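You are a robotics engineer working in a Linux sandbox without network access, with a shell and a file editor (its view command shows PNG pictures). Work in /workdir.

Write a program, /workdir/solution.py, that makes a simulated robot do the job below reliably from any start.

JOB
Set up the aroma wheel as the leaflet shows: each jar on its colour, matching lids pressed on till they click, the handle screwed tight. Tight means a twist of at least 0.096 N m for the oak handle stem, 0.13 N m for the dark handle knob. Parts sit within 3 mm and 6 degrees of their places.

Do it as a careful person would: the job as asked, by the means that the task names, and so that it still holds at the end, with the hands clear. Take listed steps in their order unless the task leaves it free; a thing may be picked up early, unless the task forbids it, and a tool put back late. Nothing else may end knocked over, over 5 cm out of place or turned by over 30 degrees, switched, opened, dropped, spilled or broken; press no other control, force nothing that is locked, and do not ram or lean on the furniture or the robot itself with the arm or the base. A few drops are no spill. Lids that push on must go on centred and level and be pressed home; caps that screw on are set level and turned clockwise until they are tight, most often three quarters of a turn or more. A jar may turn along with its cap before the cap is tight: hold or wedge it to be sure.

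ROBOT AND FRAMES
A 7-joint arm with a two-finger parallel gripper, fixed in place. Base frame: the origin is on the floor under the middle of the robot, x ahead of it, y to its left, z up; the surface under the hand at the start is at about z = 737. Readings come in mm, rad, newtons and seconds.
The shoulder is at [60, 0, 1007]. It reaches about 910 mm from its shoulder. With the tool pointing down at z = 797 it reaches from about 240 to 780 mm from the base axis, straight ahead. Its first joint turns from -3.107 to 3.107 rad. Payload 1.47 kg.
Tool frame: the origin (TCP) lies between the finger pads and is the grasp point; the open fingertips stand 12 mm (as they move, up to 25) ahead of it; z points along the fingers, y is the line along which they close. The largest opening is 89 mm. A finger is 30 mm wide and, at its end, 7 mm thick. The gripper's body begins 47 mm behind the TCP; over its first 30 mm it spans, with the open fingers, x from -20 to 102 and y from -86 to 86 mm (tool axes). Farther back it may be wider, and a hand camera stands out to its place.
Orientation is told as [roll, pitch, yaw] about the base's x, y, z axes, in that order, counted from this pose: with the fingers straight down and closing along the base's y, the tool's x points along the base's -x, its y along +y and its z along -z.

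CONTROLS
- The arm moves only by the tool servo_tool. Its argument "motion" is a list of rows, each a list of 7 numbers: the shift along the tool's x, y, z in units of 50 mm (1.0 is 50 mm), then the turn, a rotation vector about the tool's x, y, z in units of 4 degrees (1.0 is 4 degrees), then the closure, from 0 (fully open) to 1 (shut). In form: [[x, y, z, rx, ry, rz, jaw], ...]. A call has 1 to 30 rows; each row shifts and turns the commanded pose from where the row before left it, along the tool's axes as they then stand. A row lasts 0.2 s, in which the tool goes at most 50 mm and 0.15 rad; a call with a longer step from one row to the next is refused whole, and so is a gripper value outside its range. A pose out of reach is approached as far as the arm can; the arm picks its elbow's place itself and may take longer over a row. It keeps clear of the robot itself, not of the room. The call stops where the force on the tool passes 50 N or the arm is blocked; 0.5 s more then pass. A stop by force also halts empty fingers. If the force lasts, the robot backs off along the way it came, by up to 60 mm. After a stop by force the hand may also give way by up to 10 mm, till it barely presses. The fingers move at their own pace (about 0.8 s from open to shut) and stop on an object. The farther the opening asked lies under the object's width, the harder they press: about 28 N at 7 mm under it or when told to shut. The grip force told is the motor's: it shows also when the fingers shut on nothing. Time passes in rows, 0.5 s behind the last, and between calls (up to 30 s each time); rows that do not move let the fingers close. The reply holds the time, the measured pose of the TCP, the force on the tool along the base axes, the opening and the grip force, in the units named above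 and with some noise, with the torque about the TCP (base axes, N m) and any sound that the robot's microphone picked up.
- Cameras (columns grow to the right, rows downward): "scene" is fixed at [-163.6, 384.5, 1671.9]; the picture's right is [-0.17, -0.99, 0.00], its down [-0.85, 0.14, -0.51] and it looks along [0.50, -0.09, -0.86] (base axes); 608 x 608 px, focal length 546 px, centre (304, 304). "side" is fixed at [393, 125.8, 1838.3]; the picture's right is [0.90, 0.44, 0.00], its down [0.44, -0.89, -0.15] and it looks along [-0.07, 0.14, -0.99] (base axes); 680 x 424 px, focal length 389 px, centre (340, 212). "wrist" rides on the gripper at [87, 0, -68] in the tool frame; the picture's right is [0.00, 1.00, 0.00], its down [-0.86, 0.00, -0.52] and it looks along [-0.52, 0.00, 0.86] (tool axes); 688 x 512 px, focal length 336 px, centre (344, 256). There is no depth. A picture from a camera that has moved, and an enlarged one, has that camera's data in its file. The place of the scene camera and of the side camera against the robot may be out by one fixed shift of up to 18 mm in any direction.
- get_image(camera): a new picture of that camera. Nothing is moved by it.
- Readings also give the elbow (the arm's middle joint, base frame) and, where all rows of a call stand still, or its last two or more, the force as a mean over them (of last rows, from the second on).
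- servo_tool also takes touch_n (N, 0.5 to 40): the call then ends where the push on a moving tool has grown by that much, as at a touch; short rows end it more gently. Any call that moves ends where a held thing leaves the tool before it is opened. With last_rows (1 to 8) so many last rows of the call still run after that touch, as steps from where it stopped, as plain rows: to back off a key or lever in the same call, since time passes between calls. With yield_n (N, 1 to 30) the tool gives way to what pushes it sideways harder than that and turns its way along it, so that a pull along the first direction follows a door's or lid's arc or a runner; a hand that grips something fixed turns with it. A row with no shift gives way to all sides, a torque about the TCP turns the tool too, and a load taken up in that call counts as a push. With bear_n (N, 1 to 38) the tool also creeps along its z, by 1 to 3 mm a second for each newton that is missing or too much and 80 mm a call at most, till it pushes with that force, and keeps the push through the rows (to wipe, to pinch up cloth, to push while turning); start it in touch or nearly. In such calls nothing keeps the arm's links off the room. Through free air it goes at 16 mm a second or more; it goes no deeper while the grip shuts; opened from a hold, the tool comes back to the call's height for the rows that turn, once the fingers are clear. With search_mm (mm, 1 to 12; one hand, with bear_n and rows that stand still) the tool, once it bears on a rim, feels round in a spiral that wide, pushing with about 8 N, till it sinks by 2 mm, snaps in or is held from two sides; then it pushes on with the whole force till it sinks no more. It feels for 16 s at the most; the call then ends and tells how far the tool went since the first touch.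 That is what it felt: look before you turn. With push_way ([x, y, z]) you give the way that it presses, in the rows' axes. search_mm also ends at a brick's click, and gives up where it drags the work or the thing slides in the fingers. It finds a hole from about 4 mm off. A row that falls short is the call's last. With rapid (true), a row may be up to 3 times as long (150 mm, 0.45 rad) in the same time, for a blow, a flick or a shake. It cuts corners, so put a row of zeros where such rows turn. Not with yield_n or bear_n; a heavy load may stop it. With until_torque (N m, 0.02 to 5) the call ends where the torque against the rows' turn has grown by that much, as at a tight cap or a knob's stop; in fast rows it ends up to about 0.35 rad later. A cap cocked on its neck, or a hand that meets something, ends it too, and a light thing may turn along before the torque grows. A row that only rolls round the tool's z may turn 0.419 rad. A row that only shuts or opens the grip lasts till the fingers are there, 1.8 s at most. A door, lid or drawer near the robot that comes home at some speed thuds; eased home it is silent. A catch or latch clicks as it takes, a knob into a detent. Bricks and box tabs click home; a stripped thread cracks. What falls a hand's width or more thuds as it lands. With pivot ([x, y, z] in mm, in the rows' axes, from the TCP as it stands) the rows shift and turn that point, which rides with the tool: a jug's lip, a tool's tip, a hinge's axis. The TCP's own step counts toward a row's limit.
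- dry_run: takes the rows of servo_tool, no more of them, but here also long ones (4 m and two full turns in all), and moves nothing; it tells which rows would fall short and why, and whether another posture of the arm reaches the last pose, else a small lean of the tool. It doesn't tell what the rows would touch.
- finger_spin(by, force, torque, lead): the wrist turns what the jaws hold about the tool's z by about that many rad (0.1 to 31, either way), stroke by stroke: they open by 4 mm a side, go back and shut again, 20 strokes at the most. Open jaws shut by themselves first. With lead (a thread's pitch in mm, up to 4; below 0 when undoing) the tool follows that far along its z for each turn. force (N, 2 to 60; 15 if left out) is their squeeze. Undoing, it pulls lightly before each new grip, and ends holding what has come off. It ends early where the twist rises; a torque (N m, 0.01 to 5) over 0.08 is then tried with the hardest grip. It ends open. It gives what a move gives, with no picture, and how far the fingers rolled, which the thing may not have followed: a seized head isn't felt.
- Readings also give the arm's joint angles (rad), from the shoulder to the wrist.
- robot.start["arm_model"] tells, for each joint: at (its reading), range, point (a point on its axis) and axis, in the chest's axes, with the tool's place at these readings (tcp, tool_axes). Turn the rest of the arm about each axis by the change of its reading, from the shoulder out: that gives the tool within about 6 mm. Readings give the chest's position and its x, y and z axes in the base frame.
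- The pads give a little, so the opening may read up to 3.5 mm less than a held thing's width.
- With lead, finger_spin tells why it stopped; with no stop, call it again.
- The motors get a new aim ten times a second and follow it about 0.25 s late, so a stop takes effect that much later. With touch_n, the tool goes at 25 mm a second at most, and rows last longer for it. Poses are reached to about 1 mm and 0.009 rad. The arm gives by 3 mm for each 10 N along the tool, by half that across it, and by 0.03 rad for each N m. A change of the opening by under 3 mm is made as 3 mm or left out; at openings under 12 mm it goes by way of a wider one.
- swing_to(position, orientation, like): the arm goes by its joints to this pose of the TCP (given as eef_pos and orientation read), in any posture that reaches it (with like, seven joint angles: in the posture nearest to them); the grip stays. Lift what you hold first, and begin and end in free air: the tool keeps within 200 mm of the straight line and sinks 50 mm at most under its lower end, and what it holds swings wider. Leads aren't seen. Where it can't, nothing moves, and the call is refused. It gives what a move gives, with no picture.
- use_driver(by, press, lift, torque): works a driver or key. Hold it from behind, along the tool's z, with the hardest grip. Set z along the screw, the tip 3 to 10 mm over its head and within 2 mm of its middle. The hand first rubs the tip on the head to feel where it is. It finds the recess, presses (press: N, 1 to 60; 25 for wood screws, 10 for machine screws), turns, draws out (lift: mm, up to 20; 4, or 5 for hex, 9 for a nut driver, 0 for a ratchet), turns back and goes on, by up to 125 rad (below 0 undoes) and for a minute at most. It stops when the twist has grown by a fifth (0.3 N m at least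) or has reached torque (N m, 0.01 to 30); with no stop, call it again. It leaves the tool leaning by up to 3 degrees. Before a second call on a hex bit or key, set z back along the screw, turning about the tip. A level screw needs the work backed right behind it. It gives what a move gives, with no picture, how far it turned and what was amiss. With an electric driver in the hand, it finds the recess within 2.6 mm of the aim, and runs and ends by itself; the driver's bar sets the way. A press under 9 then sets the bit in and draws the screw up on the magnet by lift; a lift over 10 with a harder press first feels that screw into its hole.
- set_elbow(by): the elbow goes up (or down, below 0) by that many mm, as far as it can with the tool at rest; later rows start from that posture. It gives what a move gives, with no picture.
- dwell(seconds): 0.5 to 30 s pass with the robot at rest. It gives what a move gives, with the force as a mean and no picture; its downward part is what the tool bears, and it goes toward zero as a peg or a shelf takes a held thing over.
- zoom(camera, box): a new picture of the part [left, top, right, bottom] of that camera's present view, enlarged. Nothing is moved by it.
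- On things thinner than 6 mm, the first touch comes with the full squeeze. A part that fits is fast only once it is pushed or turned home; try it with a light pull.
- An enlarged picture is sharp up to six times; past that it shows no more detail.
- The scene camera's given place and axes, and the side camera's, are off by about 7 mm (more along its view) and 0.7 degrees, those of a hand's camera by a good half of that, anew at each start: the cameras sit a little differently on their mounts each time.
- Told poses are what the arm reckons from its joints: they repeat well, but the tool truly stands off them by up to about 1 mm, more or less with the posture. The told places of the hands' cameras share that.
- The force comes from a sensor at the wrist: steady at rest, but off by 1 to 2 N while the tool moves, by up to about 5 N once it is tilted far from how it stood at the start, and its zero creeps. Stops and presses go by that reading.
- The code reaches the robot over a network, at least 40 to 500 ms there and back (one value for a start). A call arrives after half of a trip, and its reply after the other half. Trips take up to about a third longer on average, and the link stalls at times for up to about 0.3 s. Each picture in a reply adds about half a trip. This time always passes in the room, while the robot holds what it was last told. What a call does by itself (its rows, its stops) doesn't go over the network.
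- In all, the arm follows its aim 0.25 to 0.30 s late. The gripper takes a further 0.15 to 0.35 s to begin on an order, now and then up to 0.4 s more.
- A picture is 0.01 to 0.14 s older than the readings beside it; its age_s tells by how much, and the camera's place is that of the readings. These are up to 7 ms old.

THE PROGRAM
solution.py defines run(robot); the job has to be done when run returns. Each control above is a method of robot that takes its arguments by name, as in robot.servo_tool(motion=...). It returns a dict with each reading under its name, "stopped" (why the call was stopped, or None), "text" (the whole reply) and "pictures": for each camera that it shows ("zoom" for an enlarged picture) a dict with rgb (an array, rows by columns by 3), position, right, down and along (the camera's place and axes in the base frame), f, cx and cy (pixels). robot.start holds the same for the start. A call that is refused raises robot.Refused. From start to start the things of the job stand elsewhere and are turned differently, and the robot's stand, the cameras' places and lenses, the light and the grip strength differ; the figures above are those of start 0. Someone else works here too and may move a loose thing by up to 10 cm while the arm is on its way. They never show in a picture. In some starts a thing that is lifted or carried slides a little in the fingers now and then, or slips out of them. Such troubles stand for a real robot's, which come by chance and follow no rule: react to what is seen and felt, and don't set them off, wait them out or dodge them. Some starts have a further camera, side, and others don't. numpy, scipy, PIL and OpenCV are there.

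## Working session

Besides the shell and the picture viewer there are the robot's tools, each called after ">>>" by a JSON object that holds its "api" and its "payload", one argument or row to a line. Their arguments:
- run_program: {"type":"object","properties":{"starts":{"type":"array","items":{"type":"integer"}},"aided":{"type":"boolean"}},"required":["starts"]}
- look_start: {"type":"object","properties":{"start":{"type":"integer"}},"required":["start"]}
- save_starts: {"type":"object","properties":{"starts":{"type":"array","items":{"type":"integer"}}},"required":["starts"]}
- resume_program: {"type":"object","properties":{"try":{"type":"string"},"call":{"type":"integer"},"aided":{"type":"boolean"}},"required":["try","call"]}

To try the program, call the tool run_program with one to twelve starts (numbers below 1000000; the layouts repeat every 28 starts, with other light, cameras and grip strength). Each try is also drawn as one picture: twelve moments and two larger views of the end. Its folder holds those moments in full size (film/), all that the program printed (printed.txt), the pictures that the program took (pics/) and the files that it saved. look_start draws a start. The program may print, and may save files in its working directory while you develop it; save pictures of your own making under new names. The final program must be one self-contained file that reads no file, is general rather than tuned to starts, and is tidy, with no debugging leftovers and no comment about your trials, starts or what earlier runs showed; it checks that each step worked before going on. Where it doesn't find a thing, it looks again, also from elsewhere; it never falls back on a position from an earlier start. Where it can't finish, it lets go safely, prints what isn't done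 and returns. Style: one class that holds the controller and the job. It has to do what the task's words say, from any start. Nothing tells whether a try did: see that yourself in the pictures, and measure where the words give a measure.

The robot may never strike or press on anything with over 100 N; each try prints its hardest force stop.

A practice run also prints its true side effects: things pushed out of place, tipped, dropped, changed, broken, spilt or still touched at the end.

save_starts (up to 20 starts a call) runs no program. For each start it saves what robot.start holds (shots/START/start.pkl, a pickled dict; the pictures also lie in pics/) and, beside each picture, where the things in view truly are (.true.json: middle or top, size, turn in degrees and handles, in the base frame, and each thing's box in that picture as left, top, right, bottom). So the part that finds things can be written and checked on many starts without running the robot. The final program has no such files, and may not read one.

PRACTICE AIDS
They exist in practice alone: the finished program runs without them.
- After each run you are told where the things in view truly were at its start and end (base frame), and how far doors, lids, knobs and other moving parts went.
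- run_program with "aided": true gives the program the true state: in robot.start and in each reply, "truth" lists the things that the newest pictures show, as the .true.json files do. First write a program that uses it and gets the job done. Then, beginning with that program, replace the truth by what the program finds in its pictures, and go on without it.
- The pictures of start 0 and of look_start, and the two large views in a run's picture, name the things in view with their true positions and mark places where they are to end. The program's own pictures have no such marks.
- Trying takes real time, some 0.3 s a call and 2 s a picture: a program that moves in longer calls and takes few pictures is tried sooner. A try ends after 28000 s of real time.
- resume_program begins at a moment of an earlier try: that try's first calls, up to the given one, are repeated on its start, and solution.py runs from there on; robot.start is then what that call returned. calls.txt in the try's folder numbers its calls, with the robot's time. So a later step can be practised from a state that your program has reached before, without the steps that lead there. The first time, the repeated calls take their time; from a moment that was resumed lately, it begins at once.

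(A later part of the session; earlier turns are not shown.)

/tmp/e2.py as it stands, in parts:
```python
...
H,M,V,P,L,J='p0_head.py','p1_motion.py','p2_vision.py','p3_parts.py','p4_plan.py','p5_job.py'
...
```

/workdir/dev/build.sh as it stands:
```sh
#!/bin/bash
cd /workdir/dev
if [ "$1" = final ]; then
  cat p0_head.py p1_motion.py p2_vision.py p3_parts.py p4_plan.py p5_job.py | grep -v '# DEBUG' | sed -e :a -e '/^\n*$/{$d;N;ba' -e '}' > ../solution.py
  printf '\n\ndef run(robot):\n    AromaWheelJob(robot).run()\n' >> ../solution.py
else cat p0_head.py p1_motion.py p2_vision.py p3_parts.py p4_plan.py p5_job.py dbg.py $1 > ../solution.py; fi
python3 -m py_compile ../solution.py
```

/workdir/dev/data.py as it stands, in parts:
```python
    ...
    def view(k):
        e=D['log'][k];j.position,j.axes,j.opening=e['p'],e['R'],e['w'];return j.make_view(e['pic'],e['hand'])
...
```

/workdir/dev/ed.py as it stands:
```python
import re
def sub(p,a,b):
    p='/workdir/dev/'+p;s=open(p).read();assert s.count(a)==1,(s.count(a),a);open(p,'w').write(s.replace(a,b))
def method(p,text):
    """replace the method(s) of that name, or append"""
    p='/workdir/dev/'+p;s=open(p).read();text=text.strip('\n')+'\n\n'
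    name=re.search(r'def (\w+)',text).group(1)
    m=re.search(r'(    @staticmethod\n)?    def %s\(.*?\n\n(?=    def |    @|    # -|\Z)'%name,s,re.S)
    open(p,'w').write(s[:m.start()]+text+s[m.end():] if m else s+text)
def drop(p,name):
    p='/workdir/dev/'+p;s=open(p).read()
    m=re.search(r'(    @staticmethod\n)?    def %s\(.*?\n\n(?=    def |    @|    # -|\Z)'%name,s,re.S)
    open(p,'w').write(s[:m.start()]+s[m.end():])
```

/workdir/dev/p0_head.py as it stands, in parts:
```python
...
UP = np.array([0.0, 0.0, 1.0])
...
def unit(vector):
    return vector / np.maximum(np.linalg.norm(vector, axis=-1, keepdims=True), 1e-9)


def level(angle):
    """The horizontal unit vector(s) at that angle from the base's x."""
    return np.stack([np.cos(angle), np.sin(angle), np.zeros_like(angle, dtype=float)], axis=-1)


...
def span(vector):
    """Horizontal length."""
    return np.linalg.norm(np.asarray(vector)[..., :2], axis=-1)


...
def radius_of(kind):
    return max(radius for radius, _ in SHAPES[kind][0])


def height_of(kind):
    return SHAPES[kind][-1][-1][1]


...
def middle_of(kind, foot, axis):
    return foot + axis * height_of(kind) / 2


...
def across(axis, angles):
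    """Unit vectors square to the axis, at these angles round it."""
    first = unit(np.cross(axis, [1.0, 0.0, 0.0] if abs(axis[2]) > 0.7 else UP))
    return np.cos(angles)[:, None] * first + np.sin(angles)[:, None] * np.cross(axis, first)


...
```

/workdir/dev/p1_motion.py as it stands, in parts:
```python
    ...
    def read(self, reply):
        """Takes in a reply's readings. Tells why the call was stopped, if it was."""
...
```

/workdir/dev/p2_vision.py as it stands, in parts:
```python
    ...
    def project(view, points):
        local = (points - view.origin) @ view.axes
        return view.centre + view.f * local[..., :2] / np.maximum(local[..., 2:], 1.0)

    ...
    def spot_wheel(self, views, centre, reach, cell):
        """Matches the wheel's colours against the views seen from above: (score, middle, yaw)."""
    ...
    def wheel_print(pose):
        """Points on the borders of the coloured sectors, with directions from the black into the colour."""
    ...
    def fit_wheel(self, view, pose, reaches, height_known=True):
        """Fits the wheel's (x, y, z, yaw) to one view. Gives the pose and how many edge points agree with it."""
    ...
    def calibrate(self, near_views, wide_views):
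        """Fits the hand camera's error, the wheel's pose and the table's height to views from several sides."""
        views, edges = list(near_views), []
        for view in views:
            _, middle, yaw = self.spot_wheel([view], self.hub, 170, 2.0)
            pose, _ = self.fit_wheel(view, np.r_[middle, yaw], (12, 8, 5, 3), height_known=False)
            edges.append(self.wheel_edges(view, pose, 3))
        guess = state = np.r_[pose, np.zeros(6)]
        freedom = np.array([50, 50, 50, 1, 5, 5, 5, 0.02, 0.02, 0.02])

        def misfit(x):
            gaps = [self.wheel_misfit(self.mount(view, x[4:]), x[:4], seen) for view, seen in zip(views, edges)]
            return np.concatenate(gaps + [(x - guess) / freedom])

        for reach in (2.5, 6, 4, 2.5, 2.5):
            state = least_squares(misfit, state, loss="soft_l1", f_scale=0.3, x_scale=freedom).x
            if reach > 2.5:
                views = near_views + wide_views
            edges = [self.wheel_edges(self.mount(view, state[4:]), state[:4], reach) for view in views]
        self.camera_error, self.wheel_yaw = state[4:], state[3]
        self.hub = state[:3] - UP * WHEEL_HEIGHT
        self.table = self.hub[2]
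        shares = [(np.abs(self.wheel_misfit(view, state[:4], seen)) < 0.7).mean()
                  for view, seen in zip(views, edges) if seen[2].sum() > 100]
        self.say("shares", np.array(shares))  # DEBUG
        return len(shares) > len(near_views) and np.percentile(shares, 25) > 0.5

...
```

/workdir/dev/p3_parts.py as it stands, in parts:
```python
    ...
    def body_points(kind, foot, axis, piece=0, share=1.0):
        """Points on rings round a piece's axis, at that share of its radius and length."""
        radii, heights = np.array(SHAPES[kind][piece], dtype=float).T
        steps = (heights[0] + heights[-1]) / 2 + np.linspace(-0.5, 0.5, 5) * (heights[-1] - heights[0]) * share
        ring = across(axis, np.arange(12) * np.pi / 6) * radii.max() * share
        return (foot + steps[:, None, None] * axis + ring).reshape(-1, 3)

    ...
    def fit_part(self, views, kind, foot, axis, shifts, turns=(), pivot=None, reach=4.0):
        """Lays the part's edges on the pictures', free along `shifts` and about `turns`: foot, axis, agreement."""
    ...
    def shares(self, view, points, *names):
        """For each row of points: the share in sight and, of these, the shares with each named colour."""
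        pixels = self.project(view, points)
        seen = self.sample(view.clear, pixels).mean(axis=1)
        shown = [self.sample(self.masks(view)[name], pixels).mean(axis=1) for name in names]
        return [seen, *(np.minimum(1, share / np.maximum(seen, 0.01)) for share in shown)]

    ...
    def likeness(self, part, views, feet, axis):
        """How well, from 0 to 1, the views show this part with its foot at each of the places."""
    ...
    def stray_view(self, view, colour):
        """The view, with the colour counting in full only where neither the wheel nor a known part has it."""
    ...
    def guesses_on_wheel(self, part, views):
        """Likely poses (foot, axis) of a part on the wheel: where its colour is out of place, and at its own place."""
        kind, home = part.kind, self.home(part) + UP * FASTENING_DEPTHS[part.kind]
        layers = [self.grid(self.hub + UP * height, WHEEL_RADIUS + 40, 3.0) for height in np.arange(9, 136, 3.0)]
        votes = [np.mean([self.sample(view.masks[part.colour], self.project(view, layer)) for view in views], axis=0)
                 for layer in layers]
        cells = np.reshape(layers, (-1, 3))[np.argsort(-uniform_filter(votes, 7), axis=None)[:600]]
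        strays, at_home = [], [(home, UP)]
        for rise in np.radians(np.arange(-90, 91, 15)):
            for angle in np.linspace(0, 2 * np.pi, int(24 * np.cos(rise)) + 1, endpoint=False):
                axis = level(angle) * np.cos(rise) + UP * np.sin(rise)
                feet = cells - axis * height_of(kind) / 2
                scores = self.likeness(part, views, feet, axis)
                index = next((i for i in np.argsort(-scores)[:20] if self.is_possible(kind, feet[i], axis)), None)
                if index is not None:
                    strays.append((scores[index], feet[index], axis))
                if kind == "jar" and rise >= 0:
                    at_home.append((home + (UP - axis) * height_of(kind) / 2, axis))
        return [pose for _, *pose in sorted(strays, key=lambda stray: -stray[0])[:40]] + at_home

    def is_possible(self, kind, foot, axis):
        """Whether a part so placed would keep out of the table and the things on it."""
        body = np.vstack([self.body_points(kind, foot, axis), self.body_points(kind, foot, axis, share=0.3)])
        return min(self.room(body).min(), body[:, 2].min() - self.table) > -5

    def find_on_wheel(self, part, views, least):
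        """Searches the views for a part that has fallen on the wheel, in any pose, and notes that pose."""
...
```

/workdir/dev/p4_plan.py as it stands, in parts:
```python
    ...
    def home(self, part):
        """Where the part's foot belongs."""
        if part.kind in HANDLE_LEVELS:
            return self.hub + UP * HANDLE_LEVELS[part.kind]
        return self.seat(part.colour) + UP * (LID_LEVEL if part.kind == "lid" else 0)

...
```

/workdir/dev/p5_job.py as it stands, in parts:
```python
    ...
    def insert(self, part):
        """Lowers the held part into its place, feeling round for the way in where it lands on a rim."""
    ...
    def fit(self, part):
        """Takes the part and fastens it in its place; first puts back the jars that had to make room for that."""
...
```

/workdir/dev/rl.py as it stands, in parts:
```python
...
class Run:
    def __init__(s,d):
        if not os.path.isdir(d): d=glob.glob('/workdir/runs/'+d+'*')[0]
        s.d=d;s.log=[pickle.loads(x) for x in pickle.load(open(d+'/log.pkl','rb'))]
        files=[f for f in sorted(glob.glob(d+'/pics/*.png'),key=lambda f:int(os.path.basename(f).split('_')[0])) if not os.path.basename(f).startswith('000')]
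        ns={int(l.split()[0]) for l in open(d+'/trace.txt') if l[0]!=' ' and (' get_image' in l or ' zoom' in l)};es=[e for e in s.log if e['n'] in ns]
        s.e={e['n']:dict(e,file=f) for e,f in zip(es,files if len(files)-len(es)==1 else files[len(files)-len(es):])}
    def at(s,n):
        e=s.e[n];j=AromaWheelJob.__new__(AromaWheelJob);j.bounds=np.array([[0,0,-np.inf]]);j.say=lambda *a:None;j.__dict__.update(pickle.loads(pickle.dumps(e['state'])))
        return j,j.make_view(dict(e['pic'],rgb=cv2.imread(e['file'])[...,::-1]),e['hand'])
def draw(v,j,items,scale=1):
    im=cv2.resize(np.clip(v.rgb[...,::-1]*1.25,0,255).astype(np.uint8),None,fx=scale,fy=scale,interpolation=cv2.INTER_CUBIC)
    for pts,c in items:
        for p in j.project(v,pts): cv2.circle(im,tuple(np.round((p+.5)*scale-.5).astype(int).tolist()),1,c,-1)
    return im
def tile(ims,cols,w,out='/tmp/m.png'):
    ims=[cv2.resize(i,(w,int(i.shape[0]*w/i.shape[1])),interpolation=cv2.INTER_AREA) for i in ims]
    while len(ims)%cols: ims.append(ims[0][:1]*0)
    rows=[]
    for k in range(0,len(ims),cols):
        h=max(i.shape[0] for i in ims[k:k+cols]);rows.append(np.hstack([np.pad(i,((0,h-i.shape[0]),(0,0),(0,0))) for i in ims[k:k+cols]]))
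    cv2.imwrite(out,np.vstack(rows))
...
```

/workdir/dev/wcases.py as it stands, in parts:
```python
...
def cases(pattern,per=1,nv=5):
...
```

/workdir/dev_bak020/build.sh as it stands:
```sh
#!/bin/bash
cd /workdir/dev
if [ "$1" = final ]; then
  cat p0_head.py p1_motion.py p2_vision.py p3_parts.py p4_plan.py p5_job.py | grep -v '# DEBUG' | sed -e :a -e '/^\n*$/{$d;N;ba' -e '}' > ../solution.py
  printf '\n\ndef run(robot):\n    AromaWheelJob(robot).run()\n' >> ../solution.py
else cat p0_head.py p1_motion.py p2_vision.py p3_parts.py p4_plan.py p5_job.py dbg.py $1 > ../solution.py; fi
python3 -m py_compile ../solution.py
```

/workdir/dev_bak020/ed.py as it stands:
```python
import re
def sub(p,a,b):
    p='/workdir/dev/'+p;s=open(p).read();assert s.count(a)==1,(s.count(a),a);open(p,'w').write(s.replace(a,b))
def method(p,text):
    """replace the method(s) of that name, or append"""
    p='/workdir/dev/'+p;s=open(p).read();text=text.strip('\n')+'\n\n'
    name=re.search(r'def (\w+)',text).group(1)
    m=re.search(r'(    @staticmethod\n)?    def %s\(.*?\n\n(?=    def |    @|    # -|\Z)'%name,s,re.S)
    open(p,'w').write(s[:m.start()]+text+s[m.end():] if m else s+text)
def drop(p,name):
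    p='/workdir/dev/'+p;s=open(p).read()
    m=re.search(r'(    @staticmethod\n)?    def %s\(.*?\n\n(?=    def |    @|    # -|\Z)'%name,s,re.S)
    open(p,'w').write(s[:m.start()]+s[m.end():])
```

```bash
cd /workdir && python3 - <<'E'
s=open('dev/rl.py').read()
s=s.replace("es=[e for e in s.log if e['n'] in ns]","es=sorted({e['n']:e for e in s.log[::-1] if e['n'] in ns}.values(),key=lambda e:e['n'])")
open('dev/rl.py','w').write(s)
E
cat > /tmp/t6.py <<'E'
import sys;sys.path.insert(0,'/workdir/dev')
from rl import *
R=Run('/workdir/runs/023_start66');L=open(R.d+'/trace.txt').readlines()
ims=[]
for k in [i for i,l in enumerate(L) if '# calib' in l]:
    ns=[int(l.split()[0]) for l in L[:k] if 'get_image' in l][-14:]
    j,_=R.at(ns[0]);print(j.hub,j.table)
    for n in ns[:4]:
        v=R.at(n)[1]
        s,m,y=j.spot_wheel([v],j.hub,170,2.0);p,a=j.fit_wheel(v,np.r_[m,y],(12,8,5,3),height_known=False)
        print('  ',n,'%.2f'%s,m,round(np.degrees(y)),p[:3],round(np.degrees(p[3]),1),a)
        if len(ims)<4: ims.append(draw(v,j,[(j.wheel_print(p)[0],(255,255,0))]))
tile(ims,2,560)
E
rm -f /tmp/m.png; python3 /tmp/t6.py
```

```text
[612. 231. 737.] 737.0
   5 0.62 [614. 227. 756.] 265 [612.5  227.87 760.84] 266.9 214
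   7 0.59 [612. 231. 756.] 265 [610.23 229.84 760.05] 266.9 213
   9 0.44 [606. 231. 756.] 265 [606.1  228.92 760.49] 266.9 206
   11 0.49 [608. 239. 756.] 265 [607.02 236.52 758.57] 267.0 209
[615. 231. 737.] 737.0
   39 0.59 [613. 227. 756.] 265 [612.15 227.78 760.3 ] 266.9 214
   41 0.57 [611. 231. 756.] 265 [610.03 229.9  759.63] 266.9 211
   43 0.45 [605. 231. 756.] 265 [606.4  229.22 760.97] 266.9 207
   45 0.46 [609. 239. 756.] 265 [607.16 235.9  759.29] 267.0 210
[612. 231. 737.] 737.0
   72 0.60 [614. 227. 756.] 265 [612.92 227.91 760.83] 266.9 215
   74 0.58 [612. 233. 756.] 265 [610.68 231.05 766.73] 266.9 206
   76 0.45 [606. 231. 756.] 265 [607.14 229.08 761.96] 266.9 201
   78 0.50 [608. 239. 756.] 265 [607.39 236.08 758.98] 267.0 214
[612. 231. 737.] 737.0
   105 0.62 [614. 227. 756.] 265 [611.57 227.41 759.9 ] 266.9 214
   107 0.56 [612. 231. 756.] 265 [610.34 229.95 759.78] 266.9 214
   109 0.47 [606. 233. 756.] 265 [607.23 229.52 762.32] 266.9 204
   111 0.50 [608. 241. 756.] 265 [607.14 236.8  758.56] 267.0 207
[612. 231. 737.] 737.0
   138 0.61 [614. 227. 756.] 265 [612.57 227.89 760.83] 266.9 216
   140 0.58 [612. 231. 756.] 265 [610.35 229.71 759.85] 266.9 213
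   142 0.44 [606. 231. 756.] 265 [606.73 229.1  761.47] 266.9 205
   144 0.50 [608. 241. 756.] 265 [607.19 236.74 758.59] 267.0 211
[612. 231. 737.] 737.0
   171 0.60 [614. 227. 756.] 265 [612.92 227.59 760.48] 266.9 217
   173 0.57 [612. 233. 756.] 265 [611.27 231.84 773.  ] 266.9 371
   175 0.48 [606. 233. 756.] 265 [613.05 231.86 772.13] 266.9 376
   177 0.59 [606. 239. 756.] 265 [607.8  234.96 760.86] 267.0 215
```

View /tmp/m.png

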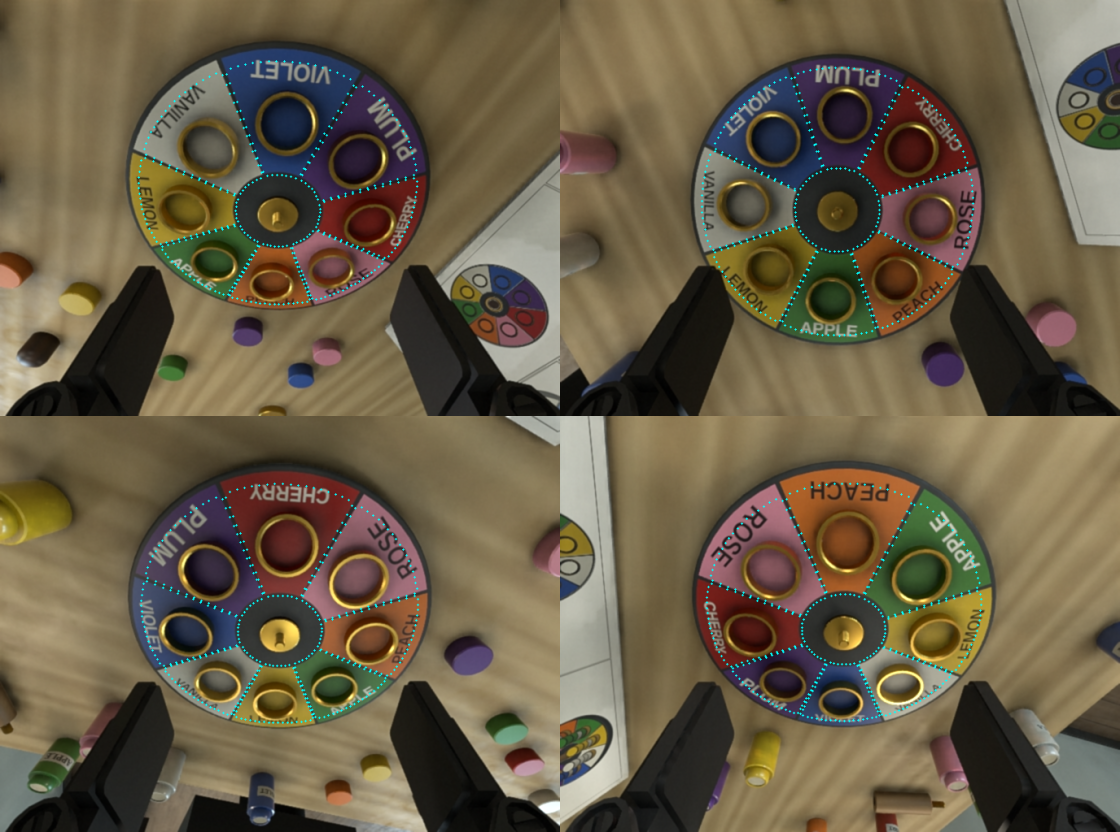

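```bash
cd /workdir && cat > /tmp/e.py <<'E'
import sys;sys.path.insert(0,'/workdir/dev')
from ed import *
sub('p2_vision.py','''            pose, _ = self.fit_wheel(view, np.r_[middle, yaw], (12, 8, 5, 3), height_known=False)
''','''            guesses = [np.r_[middle + unit(view.origin - middle) * nearer, yaw] for nearer in range(-36, 37, 12)]
            fits = [self.fit_wheel(view, guess, (12, 8, 5, 3), height_known=False) for guess in guesses]
            pose, _ = max(fits, key=lambda fit: fit[1])
''')
E
python3 /tmp/e.py; dev/build.sh; cat > dev/caltest.py <<'E'
from rl import *
import time
for d in sys.argv[1:]:
    R=Run(d);L=open(R.d+'/trace.txt').readlines()
    for k in [i for i,l in enumerate(L) if '# calib' in l][:3]:
        ns=[int(l.split()[0]) for l in L[:k] if 'get_image' in l][-14:];out=[]
        for dz in (0,-15,15):
            j,_=R.at(ns[0]);j.table+=dz;j.hub[2]+=dz;V=[R.at(n)[1] for n in ns];sh=[];j.say=lambda *a:sh.append(a[1])
            ok=j.calibrate(V[:4],V[4:-2]);out.append('%s %.1f %.2f'%('ok' if ok else 'FAIL',j.table,np.percentile(sh[0],25)))
        print(os.path.basename(d)[4:],' | '.join(out),flush=True)
E
cd dev; (timeout 560 python3 caltest.py ../runs/022* > /tmp/a.txt 2>&1 &) ; timeout 560 python3 caltest.py ../runs/023* ../runs/021_start11[3579]; sleep 10; cat /tmp/a.txt
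```

```text
start64 ok 749.3 0.93 | ok 749.3 0.93 | ok 749.3 0.93
start66 ok 748.3 0.90 | ok 748.3 0.90 | ok 748.3 0.90
start66 ok 747.8 0.88 | ok 747.9 0.88 | ok 747.9 0.88
start66 ok 748.5 0.92 | ok 748.5 0.92 | ok 748.5 0.92
start69 ok 743.5 0.91 | ok 743.5 0.91 | ok 743.5 0.91
start72 ok 734.8 0.92 | ok 734.8 0.92 | ok 734.7 0.92
start73 ok 749.8 0.92 | ok 749.7 0.93 | ok 749.8 0.93
start74 ok 738.0 0.89 | ok 738.0 0.90 | ok 738.0 0.90
start113 ok 747.3 0.85 | ok 747.3 0.84 | ok 747.3 0.84
start115 ok 746.2 0.82 | ok 746.2 0.83 | ok 746.2 0.82
start117 ok 748.1 0.90 | ok 748.1 0.90 | ok 748.1 0.90
start119 ok 737.9 0.93 | ok 737.9 0.93 | ok 737.9 0.93
start112020 ok 734.5 0.84 | ok 734.5 0.84 | ok 734.5 0.84
start140014 ok 738.1 0.90 | ok 738.1 0.90 | ok 738.1 0.90
start168021 ok 742.5 0.92 | ok 742.5 0.91 | ok 742.4 0.91
start196022 ok 734.2 0.95 | ok 734.2 0.95 | ok 734.2 0.95
start280011 ok 745.2 0.89 | ok 745.2 0.89 | ok 745.2 0.89
start28017 ok 743.5 0.94 | ok 743.5 0.94 | ok 743.5 0.94
start420015 ok 731.1 0.96 | ok 731.1 0.96 | ok 731.1 0.96
start560012 ok 735.5 0.95 | ok 735.5 0.95 | ok 735.5 0.95
start56018 ok 731.3 0.90 | ok 731.3 0.90 | ok 731.3 0.90
start700016 ok 739.1 0.86 | ok 739.1 0.86 | ok 739.1 0.86
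start840013 ok 743.8 0.93 | ok 743.8 0.92 | ok 743.8 0.92
start84019 ok 731.9 0.96 | ok 731.9 0.96 | ok 731.9 0.96
```

```bash
cd /workdir && for r in "66 pink jar" "73 red jar" "72 pink jar" "69 dark knob"; do set -- $r; echo $1; grep "# .*$2 $3" runs/023_start$1/trace.txt | cut -c1-130 | head -7; done; cat > /tmp/t7.py <<'E'
import sys;sys.path.insert(0,'/workdir/dev')
from rl import *
ims=[]
for d,name in [('66','pink jar'),('73','red jar'),('72','pink jar'),('69','dark knob')]:
    R=Run('/workdir/runs/023_start'+d);L=open(R.d+'/trace.txt').readlines()
    k=[i for i,l in enumerate(L) if '# onwheel '+name in l][0]
    ns=[int(l.split()[0]) for l in L[:k] if 'get_image' in l][-5:]
    for n in ns:
        j,v=R.at(n);x,y=j.project(v,j.hub[None]+UP*40)[0].astype(int)
        ims.append(np.pad(np.clip(v.rgb[...,::-1]*1.25,0,255).astype(np.uint8),((130,130),(130,130),(0,0)))[y:y+260,x:x+260])
tile(ims,5,260)
E
rm -f /tmp/m.png; python3 /tmp/t7.py
```

```text
66
  # find pink jar True 1.00 0.74 [439.4  347.63 748.55]   [0.92 0.  ]
  # gripped pink jar [-0.17  0.18 -0.  ] 0.73
  # DROP pink jar [ 0.04  0.5  -0.1 ]
  # stock pink jar 0.00 0.00 None None None
  # onwheel pink jar None 0.42 0.52 None [0. 0. 1.]
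  # stock pink jar 0.00 0.00 None None None
  # onwheel pink jar None 0.44 0.41 None [0. 0. 1.]
73
  # find red jar True 0.82 0.58 [412.86 666.73 749.75]   [0.5  0.03]
  # gripped red jar [-0.28 -0.27 -0.06] 0.63
  # find red jar True 0.53 0.65 [345.78 591.75 749.75]   [0.47 0.05]
  # gripped red jar [-0.39  0.05 -0.  ] 0.70
  # DROP red jar [2.4  2.66 0.9 ]
  # stock red jar 0.00 0.00 None None None
  # onwheel red jar None 0.25 0.44 None [-0.  0.  1.]
72
  # find pink jar True 0.96 0.65 [624.86 344.83 734.76]   [0.77 0.03]
  # gripped pink jar [ 0.06 -0.11 -0.  ] 0.74
  # DROP pink jar [-4.29 -1.39  0.4 ]
  # stock pink jar 0.00 0.00 None None None
  # onwheel pink jar None 0.62 0.66 [572.42 -16.04 781.51] [ 0.96 -0.09 -0.27]
  # PRINT Trying again: there is no room to take the pink jar
  # stock pink jar 0.00 0.00 None None None
69
  # find dark knob True 1.00 0.79 [734.58 134.58 743.46]   [0.77 0.  ]
  # gripped dark knob [0.96 0.31 0.  ] 0.71
  # DROP dark knob [-9.63  3.59 -1.  ]
  # stock dark knob 0.80 0.26 None None None
  # onwheel dark knob None 0.85 0.65 [352.07 415.73 791.69] [-0.02 -0.04 -1.  ]
  # PRINT Trying again: the fingers missed the dark knob
  # stock dark knob 0.84 0.36 None [167.94 296.84 759.46] [ 0.9  -0.43  0.  ]
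```

View /tmp/m.png

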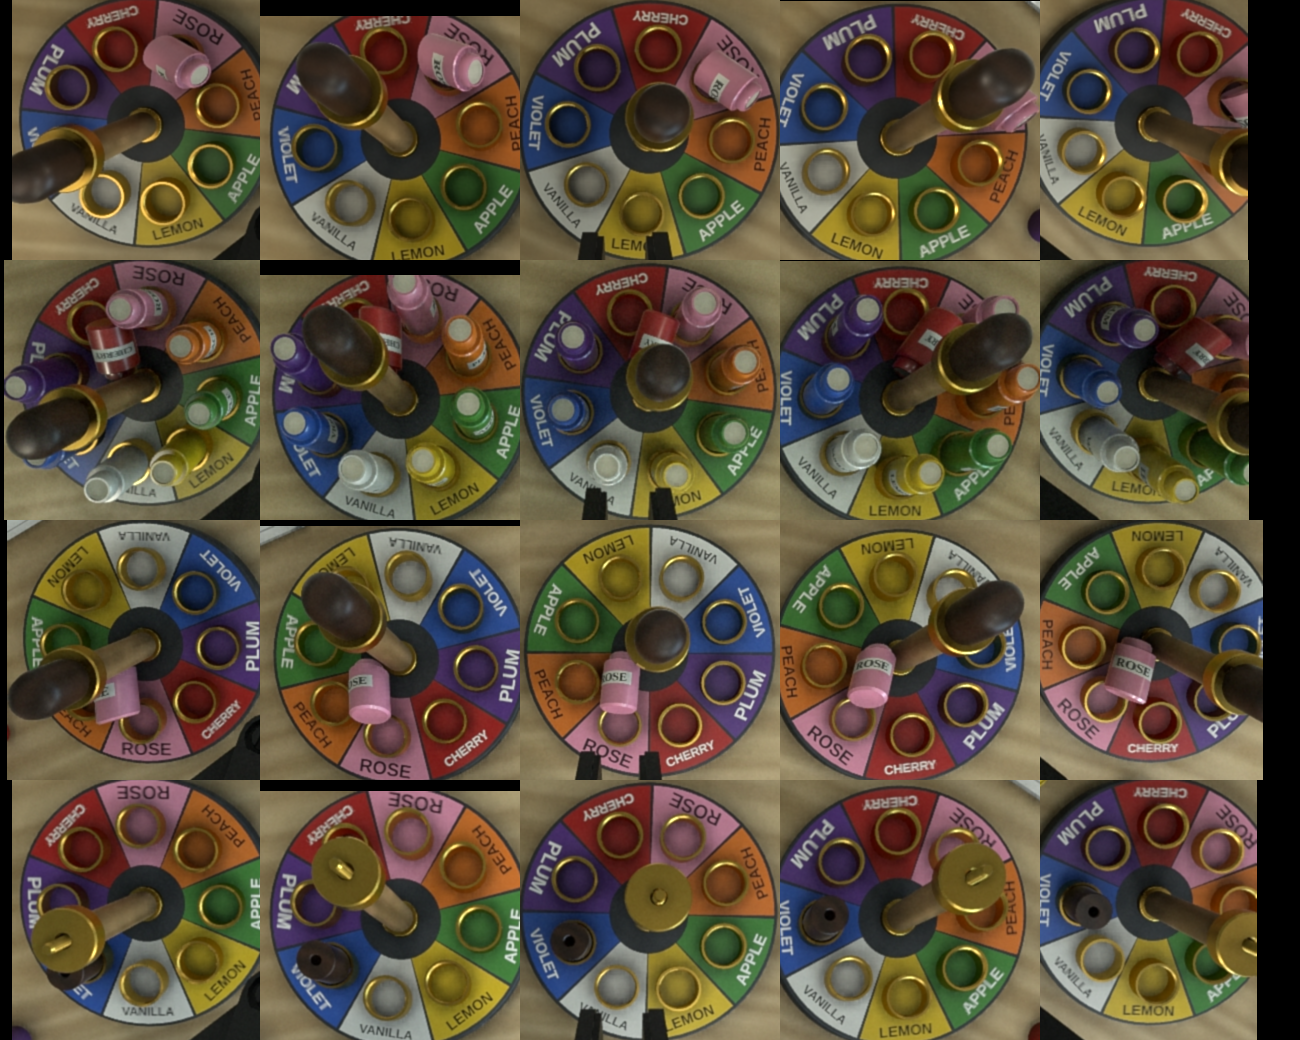

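```bash
cd /workdir && cat dev/wcases.py dev/wtest.py
```

```text
import sys;sys.path.insert(0,'/workdir/dev')
from rl import *
TN={'pink':'rose','orange':'peach','green':'apple','yellow':'lemon','white':'vanilla','blue':'violet','purple':'plum','red':'cherry'}
def cases(pattern,per=1,nv=5):
    for d in sorted(glob.glob('/workdir/runs/'+pattern)):
        R=Run(d); ims=[]; cnt={}
        for l in open(d+'/trace.txt'):
            if 'get_image' in l and l[0]!=' ': ims.append(int(l.split()[0]))
            if '# onwheel' in l:
                name=' '.join(l.split()[2:4]); cnt[name]=cnt.get(name,0)+1
                if cnt[name]>per or ims[-1] not in R.e: continue
                vs=[R.at(n)[1] for n in ims[-nv:]]; j=R.at(ims[-1])[0]; p=next(p for p in j.parts if p.name==name)
                tn=p.colour+' jar lid' if p.kind=='lid' else TN[p.colour]+' aroma jar' if 'jar' in p.kind else name
                t=next((x for n in ims[-nv:] for x in R.e[n]['truth'] or [] if x['name']==tn),None)
                yield d[-2:]+':%d'%ims[-1],j,p,vs,t
import sys,time;sys.path.insert(0,'/workdir/dev')
from wcases import *
for pat in sys.argv[1:]:
  for tag,j,p,vs,t in cases(pat,nv=5 if pat[:3]>'017' else 3):
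    p.pose=(j.hub,UP); t0=time.time(); j.find_on_wheel(p,vs,1.0); f,a=p.pose; m=middle_of(p.kind,f,a)
    print(pat[:3],tag,p.name,'%.2f = %.2f %.2f'%(p.score+2*p.agree,p.score,p.agree),(f-j.home(p)).round(),'tilt %.0f'%np.degrees(np.arccos(p.axis[2])),t and ((np.array(t['centre'])-m).round().tolist(),t['tilt']),'%.0fs'%(time.time()-t0),flush=True)
```

```bash
cd /workdir && cat > /tmp/t8.py <<'E'
import sys,time;sys.path.insert(0,'/workdir/dev')
from wcases import *
for pat,name in (('023_start66','pink jar'),('023_start73','red jar')):
  for tag,j,p,vs,t in cases(pat,per=3):
    if p.name!=name: continue
    sv=[j.stray_view(v,p.colour) for v in vs];best=None
    for a in np.radians(np.arange(0,360,15)):
        ti=np.radians(t['tilt']);axis=level(a)*np.sin(ti)+UP*np.cos(ti);foot=np.array(t['centre'])-axis*25
        body=j.body_points('jar',foot,axis,share=.8)[None]
        tel=sorted(vs,key=lambda v:np.prod(j.shares(v,body,p.colour)))[-4:]
        foot,axis,_=j.fit_part(tel,'jar',foot,axis,(),across(axis,np.radians([0,90])))
        foot,axis,ag=j.fit_part(tel,'jar',foot,axis,np.eye(3),reach=3.)
        if best is None or ag>best[0]: best=(ag,foot,axis)
    ag,foot,axis=best;body=j.body_points('jar',foot,axis,share=.8)[None]
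    print(tag,t['tilt'],foot-j.home(p),axis,'ag %.2f'%ag,'per view',np.array([j.fit_part([v],'jar',foot,axis,UP,reach=.3)[2] for v in vs]),'cover',np.array([j.shares(v,body,p.colour)[1][0] for v in vs]),'like %.2f'%j.likeness(p,sv,foot[None],axis)[0],j.is_possible('jar',foot,axis))
    p.pose=(j.hub,UP);j.find_on_wheel(p,vs,1.0);print('    found %.2f %.2f'%(p.score,p.agree),p.pose[0]-j.home(p),p.pose[1])
E
python3 /tmp/t8.py
```

```text
66:401 68 [ 4.12 11.74 15.46] [-0.32 -0.87  0.37] ag 0.51 per view [0.6  0.59 0.54 0.49 0.27] cover [0.88 0.87 0.8  0.2  0.79] like 0.24 True
    found 0.42 0.52 [ 4.06 12.11 16.2 ] [-0.31 -0.88  0.35]
66:437 68 [ 3.96 11.16 16.08] [-0.31 -0.87  0.38] ag 0.56 per view [0.63 0.58 0.65 0.42 0.41] cover [0.92 0.82 0.85 0.48 0.79] like 0.27 True
    found 0.44 0.41 [  8.18 -16.68  41.74] [-0.19  0.69 -0.7 ]
66:472 68 [ 4.32 11.42 14.82] [-0.32 -0.87  0.39] ag 0.51 per view [0.6  0.57 0.57 0.49 0.34] cover [0.92 0.82 0.85 0.35 0.71] like 0.26 True
    found 0.39 0.43 [ -6.6  -32.32  22.08] [ 0.18  0.98 -0.01]
73:769 104 [ 13.42 -23.58  26.2 ] [-0.85 -0.48 -0.24] ag 0.54 per view [0.53 0.51 0.52 0.57 0.58] cover [0.37 0.38 0.52 0.63 0.82] like 0.17 True
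    found 0.25 0.44 [-39.13 -29.39  32.52] [ 1.   -0.07  0.  ]
73:802 104 [ 13.52 -23.71  25.66] [-0.86 -0.47 -0.22] ag 0.56 per view [0.5  0.56 0.5  0.56 0.61] cover [0.38 0.55 0.42 0.45 0.7 ] like 0.17 True
    found 0.29 0.44 [ 17.6  -30.2   19.83] [-0.51  0.85 -0.13]
73:836 104 [ 12.87 -23.04  25.57] [-0.82 -0.52 -0.26] ag 0.48 per view [0.45 0.47 0.46 0.44 0.63] cover [0.45 0.45 0.45 0.58 0.77] like 0.18 True
    found 0.27 0.46 [ 15.62 -28.02  12.04] [-0.47  0.88  0.06]
```

```bash
cd /workdir && cat > /tmp/e.py <<'E'
import sys;sys.path.insert(0,'/workdir/dev')
from ed import *
sub('p3_parts.py','''                    at_home.append((home + (UP - axis) * height_of(kind) / 2, axis))
''','''                    tipped = UP * np.cos(rise) - level(angle) * (1 - np.sin(rise))
                    at_home.append((home + tipped * radius_of(kind), axis))
''')
E
python3 /tmp/e.py; dev/build.sh; (python3 /tmp/t8.py | grep found > /tmp/a.txt &); cat > /tmp/t9.py <<'E'
import sys,time;sys.path.insert(0,'/workdir/dev')
from wcases import *
for pat in sys.argv[1:]:
  for tag,j,p,vs,t in cases(pat):
    if p.kind!='jar': continue
    p.pose=(j.hub,UP); j.find_on_wheel(p,vs,1.0); f,a=p.pose; m=middle_of(p.kind,f,a)
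    print(pat[:3],tag,p.colour,'%.2f'%(p.score+2*p.agree),'tilt %.0f'%np.degrees(np.arccos(a[2])),t and (round(np.linalg.norm(np.array(t['centre'])-m)),t['tilt'],round(span(t['centre']-j.hub))),flush=True)
E
timeout 570 python3 /tmp/t9.py '023*'; cat /tmp/a.txt
```

```text
023 64:319 red 1.43 tilt 0 (1, 1, 66)
023 66:401 pink 1.39 tilt 63 (1, 68, 74)
023 72:257 pink 1.94 tilt 106 (2, 108, 38)
023 72:400 green 2.29 tilt 104 (1, 101, 97)
023 73:399 orange 1.44 tilt 105 (3, 110, 47)
023 73:769 red 1.14 tilt 90 (17, 104, 40)
023 74:233 white 1.33 tilt 148 (13, 90, 160)
    found 0.37 0.51 [ 4.45  9.81 12.32] [-0.33 -0.83  0.45]
    found 0.41 0.52 [ 3.19 10.37 13.  ] [-0.28 -0.85  0.44]
    found 0.42 0.52 [ 4.34 11.99 16.2 ] [-0.32 -0.88  0.35]
    found 0.25 0.44 [-39.13 -29.39  32.52] [ 1.   -0.07  0.  ]
    found 0.21 0.47 [-34.6  -24.1   44.21] [ 0.55 -0.45 -0.7 ]
    found 0.18 0.50 [-22.97 -39.94  50.44] [ 0.49  0.19 -0.85]
```

```bash
cd /workdir && cat dev/build.sh && dev/build.sh final && wc solution.py && awk 'length>120' solution.py | wc -l && grep -n "DEBUG\|dbg\|open(\|pickle\|^class \|^def \|^import\|^from" solution.py
```

```text
#!/bin/bash
cd /workdir/dev
if [ "$1" = final ]; then
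  cat p0_head.py p1_motion.py p2_vision.py p3_parts.py p4_plan.py p5_job.py | grep -v '# DEBUG' | sed -e :a -e '/^\n*$/{$d;N;ba' -e '}' > ../solution.py
  printf '\n\ndef run(robot):\n    AromaWheelJob(robot).run()\n' >> ../solution.py
else cat p0_head.py p1_motion.py p2_vision.py p3_parts.py p4_plan.py p5_job.py dbg.py $1 > ../solution.py; fi
python3 -m py_compile ../solution.py
 1615 10404 89273 solution.py
0
5:from contextlib import suppress
6:from functools import lru_cache
7:from itertools import product
8:from types import SimpleNamespace
10:import cv2
11:import numpy as np
12:from scipy.ndimage import maximum_filter1d, uniform_filter
13:from scipy.optimize import least_squares
14:from scipy.spatial import ConvexHull
15:from scipy.spatial.transform import Rotation
82:def wrap(angle):
86:def unit(vector):
90:def level(angle):
95:def bearing(vector):
99:def span(vector):
104:def turn(rotation_vector):
108:def turn_between(first, second):
114:def hand_axes(heading, lean=0.0):
121:def radius_of(kind):
125:def height_of(kind):
129:def breadth(kind, axis, direction):
134:def middle_of(kind, foot, axis):
138:def stands(axis):
143:def across(axis, angles):
149:def tip_ahead(opening):
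154:def hand_boxes(opening):
168:def hand_points(opening):
179:def posture(position, axes):
198:def cylinder_distance(points, foot, axis, radius, height):
205:def resting_axes(kind):
210:class AromaWheelJob:
1614:def run(robot):
```

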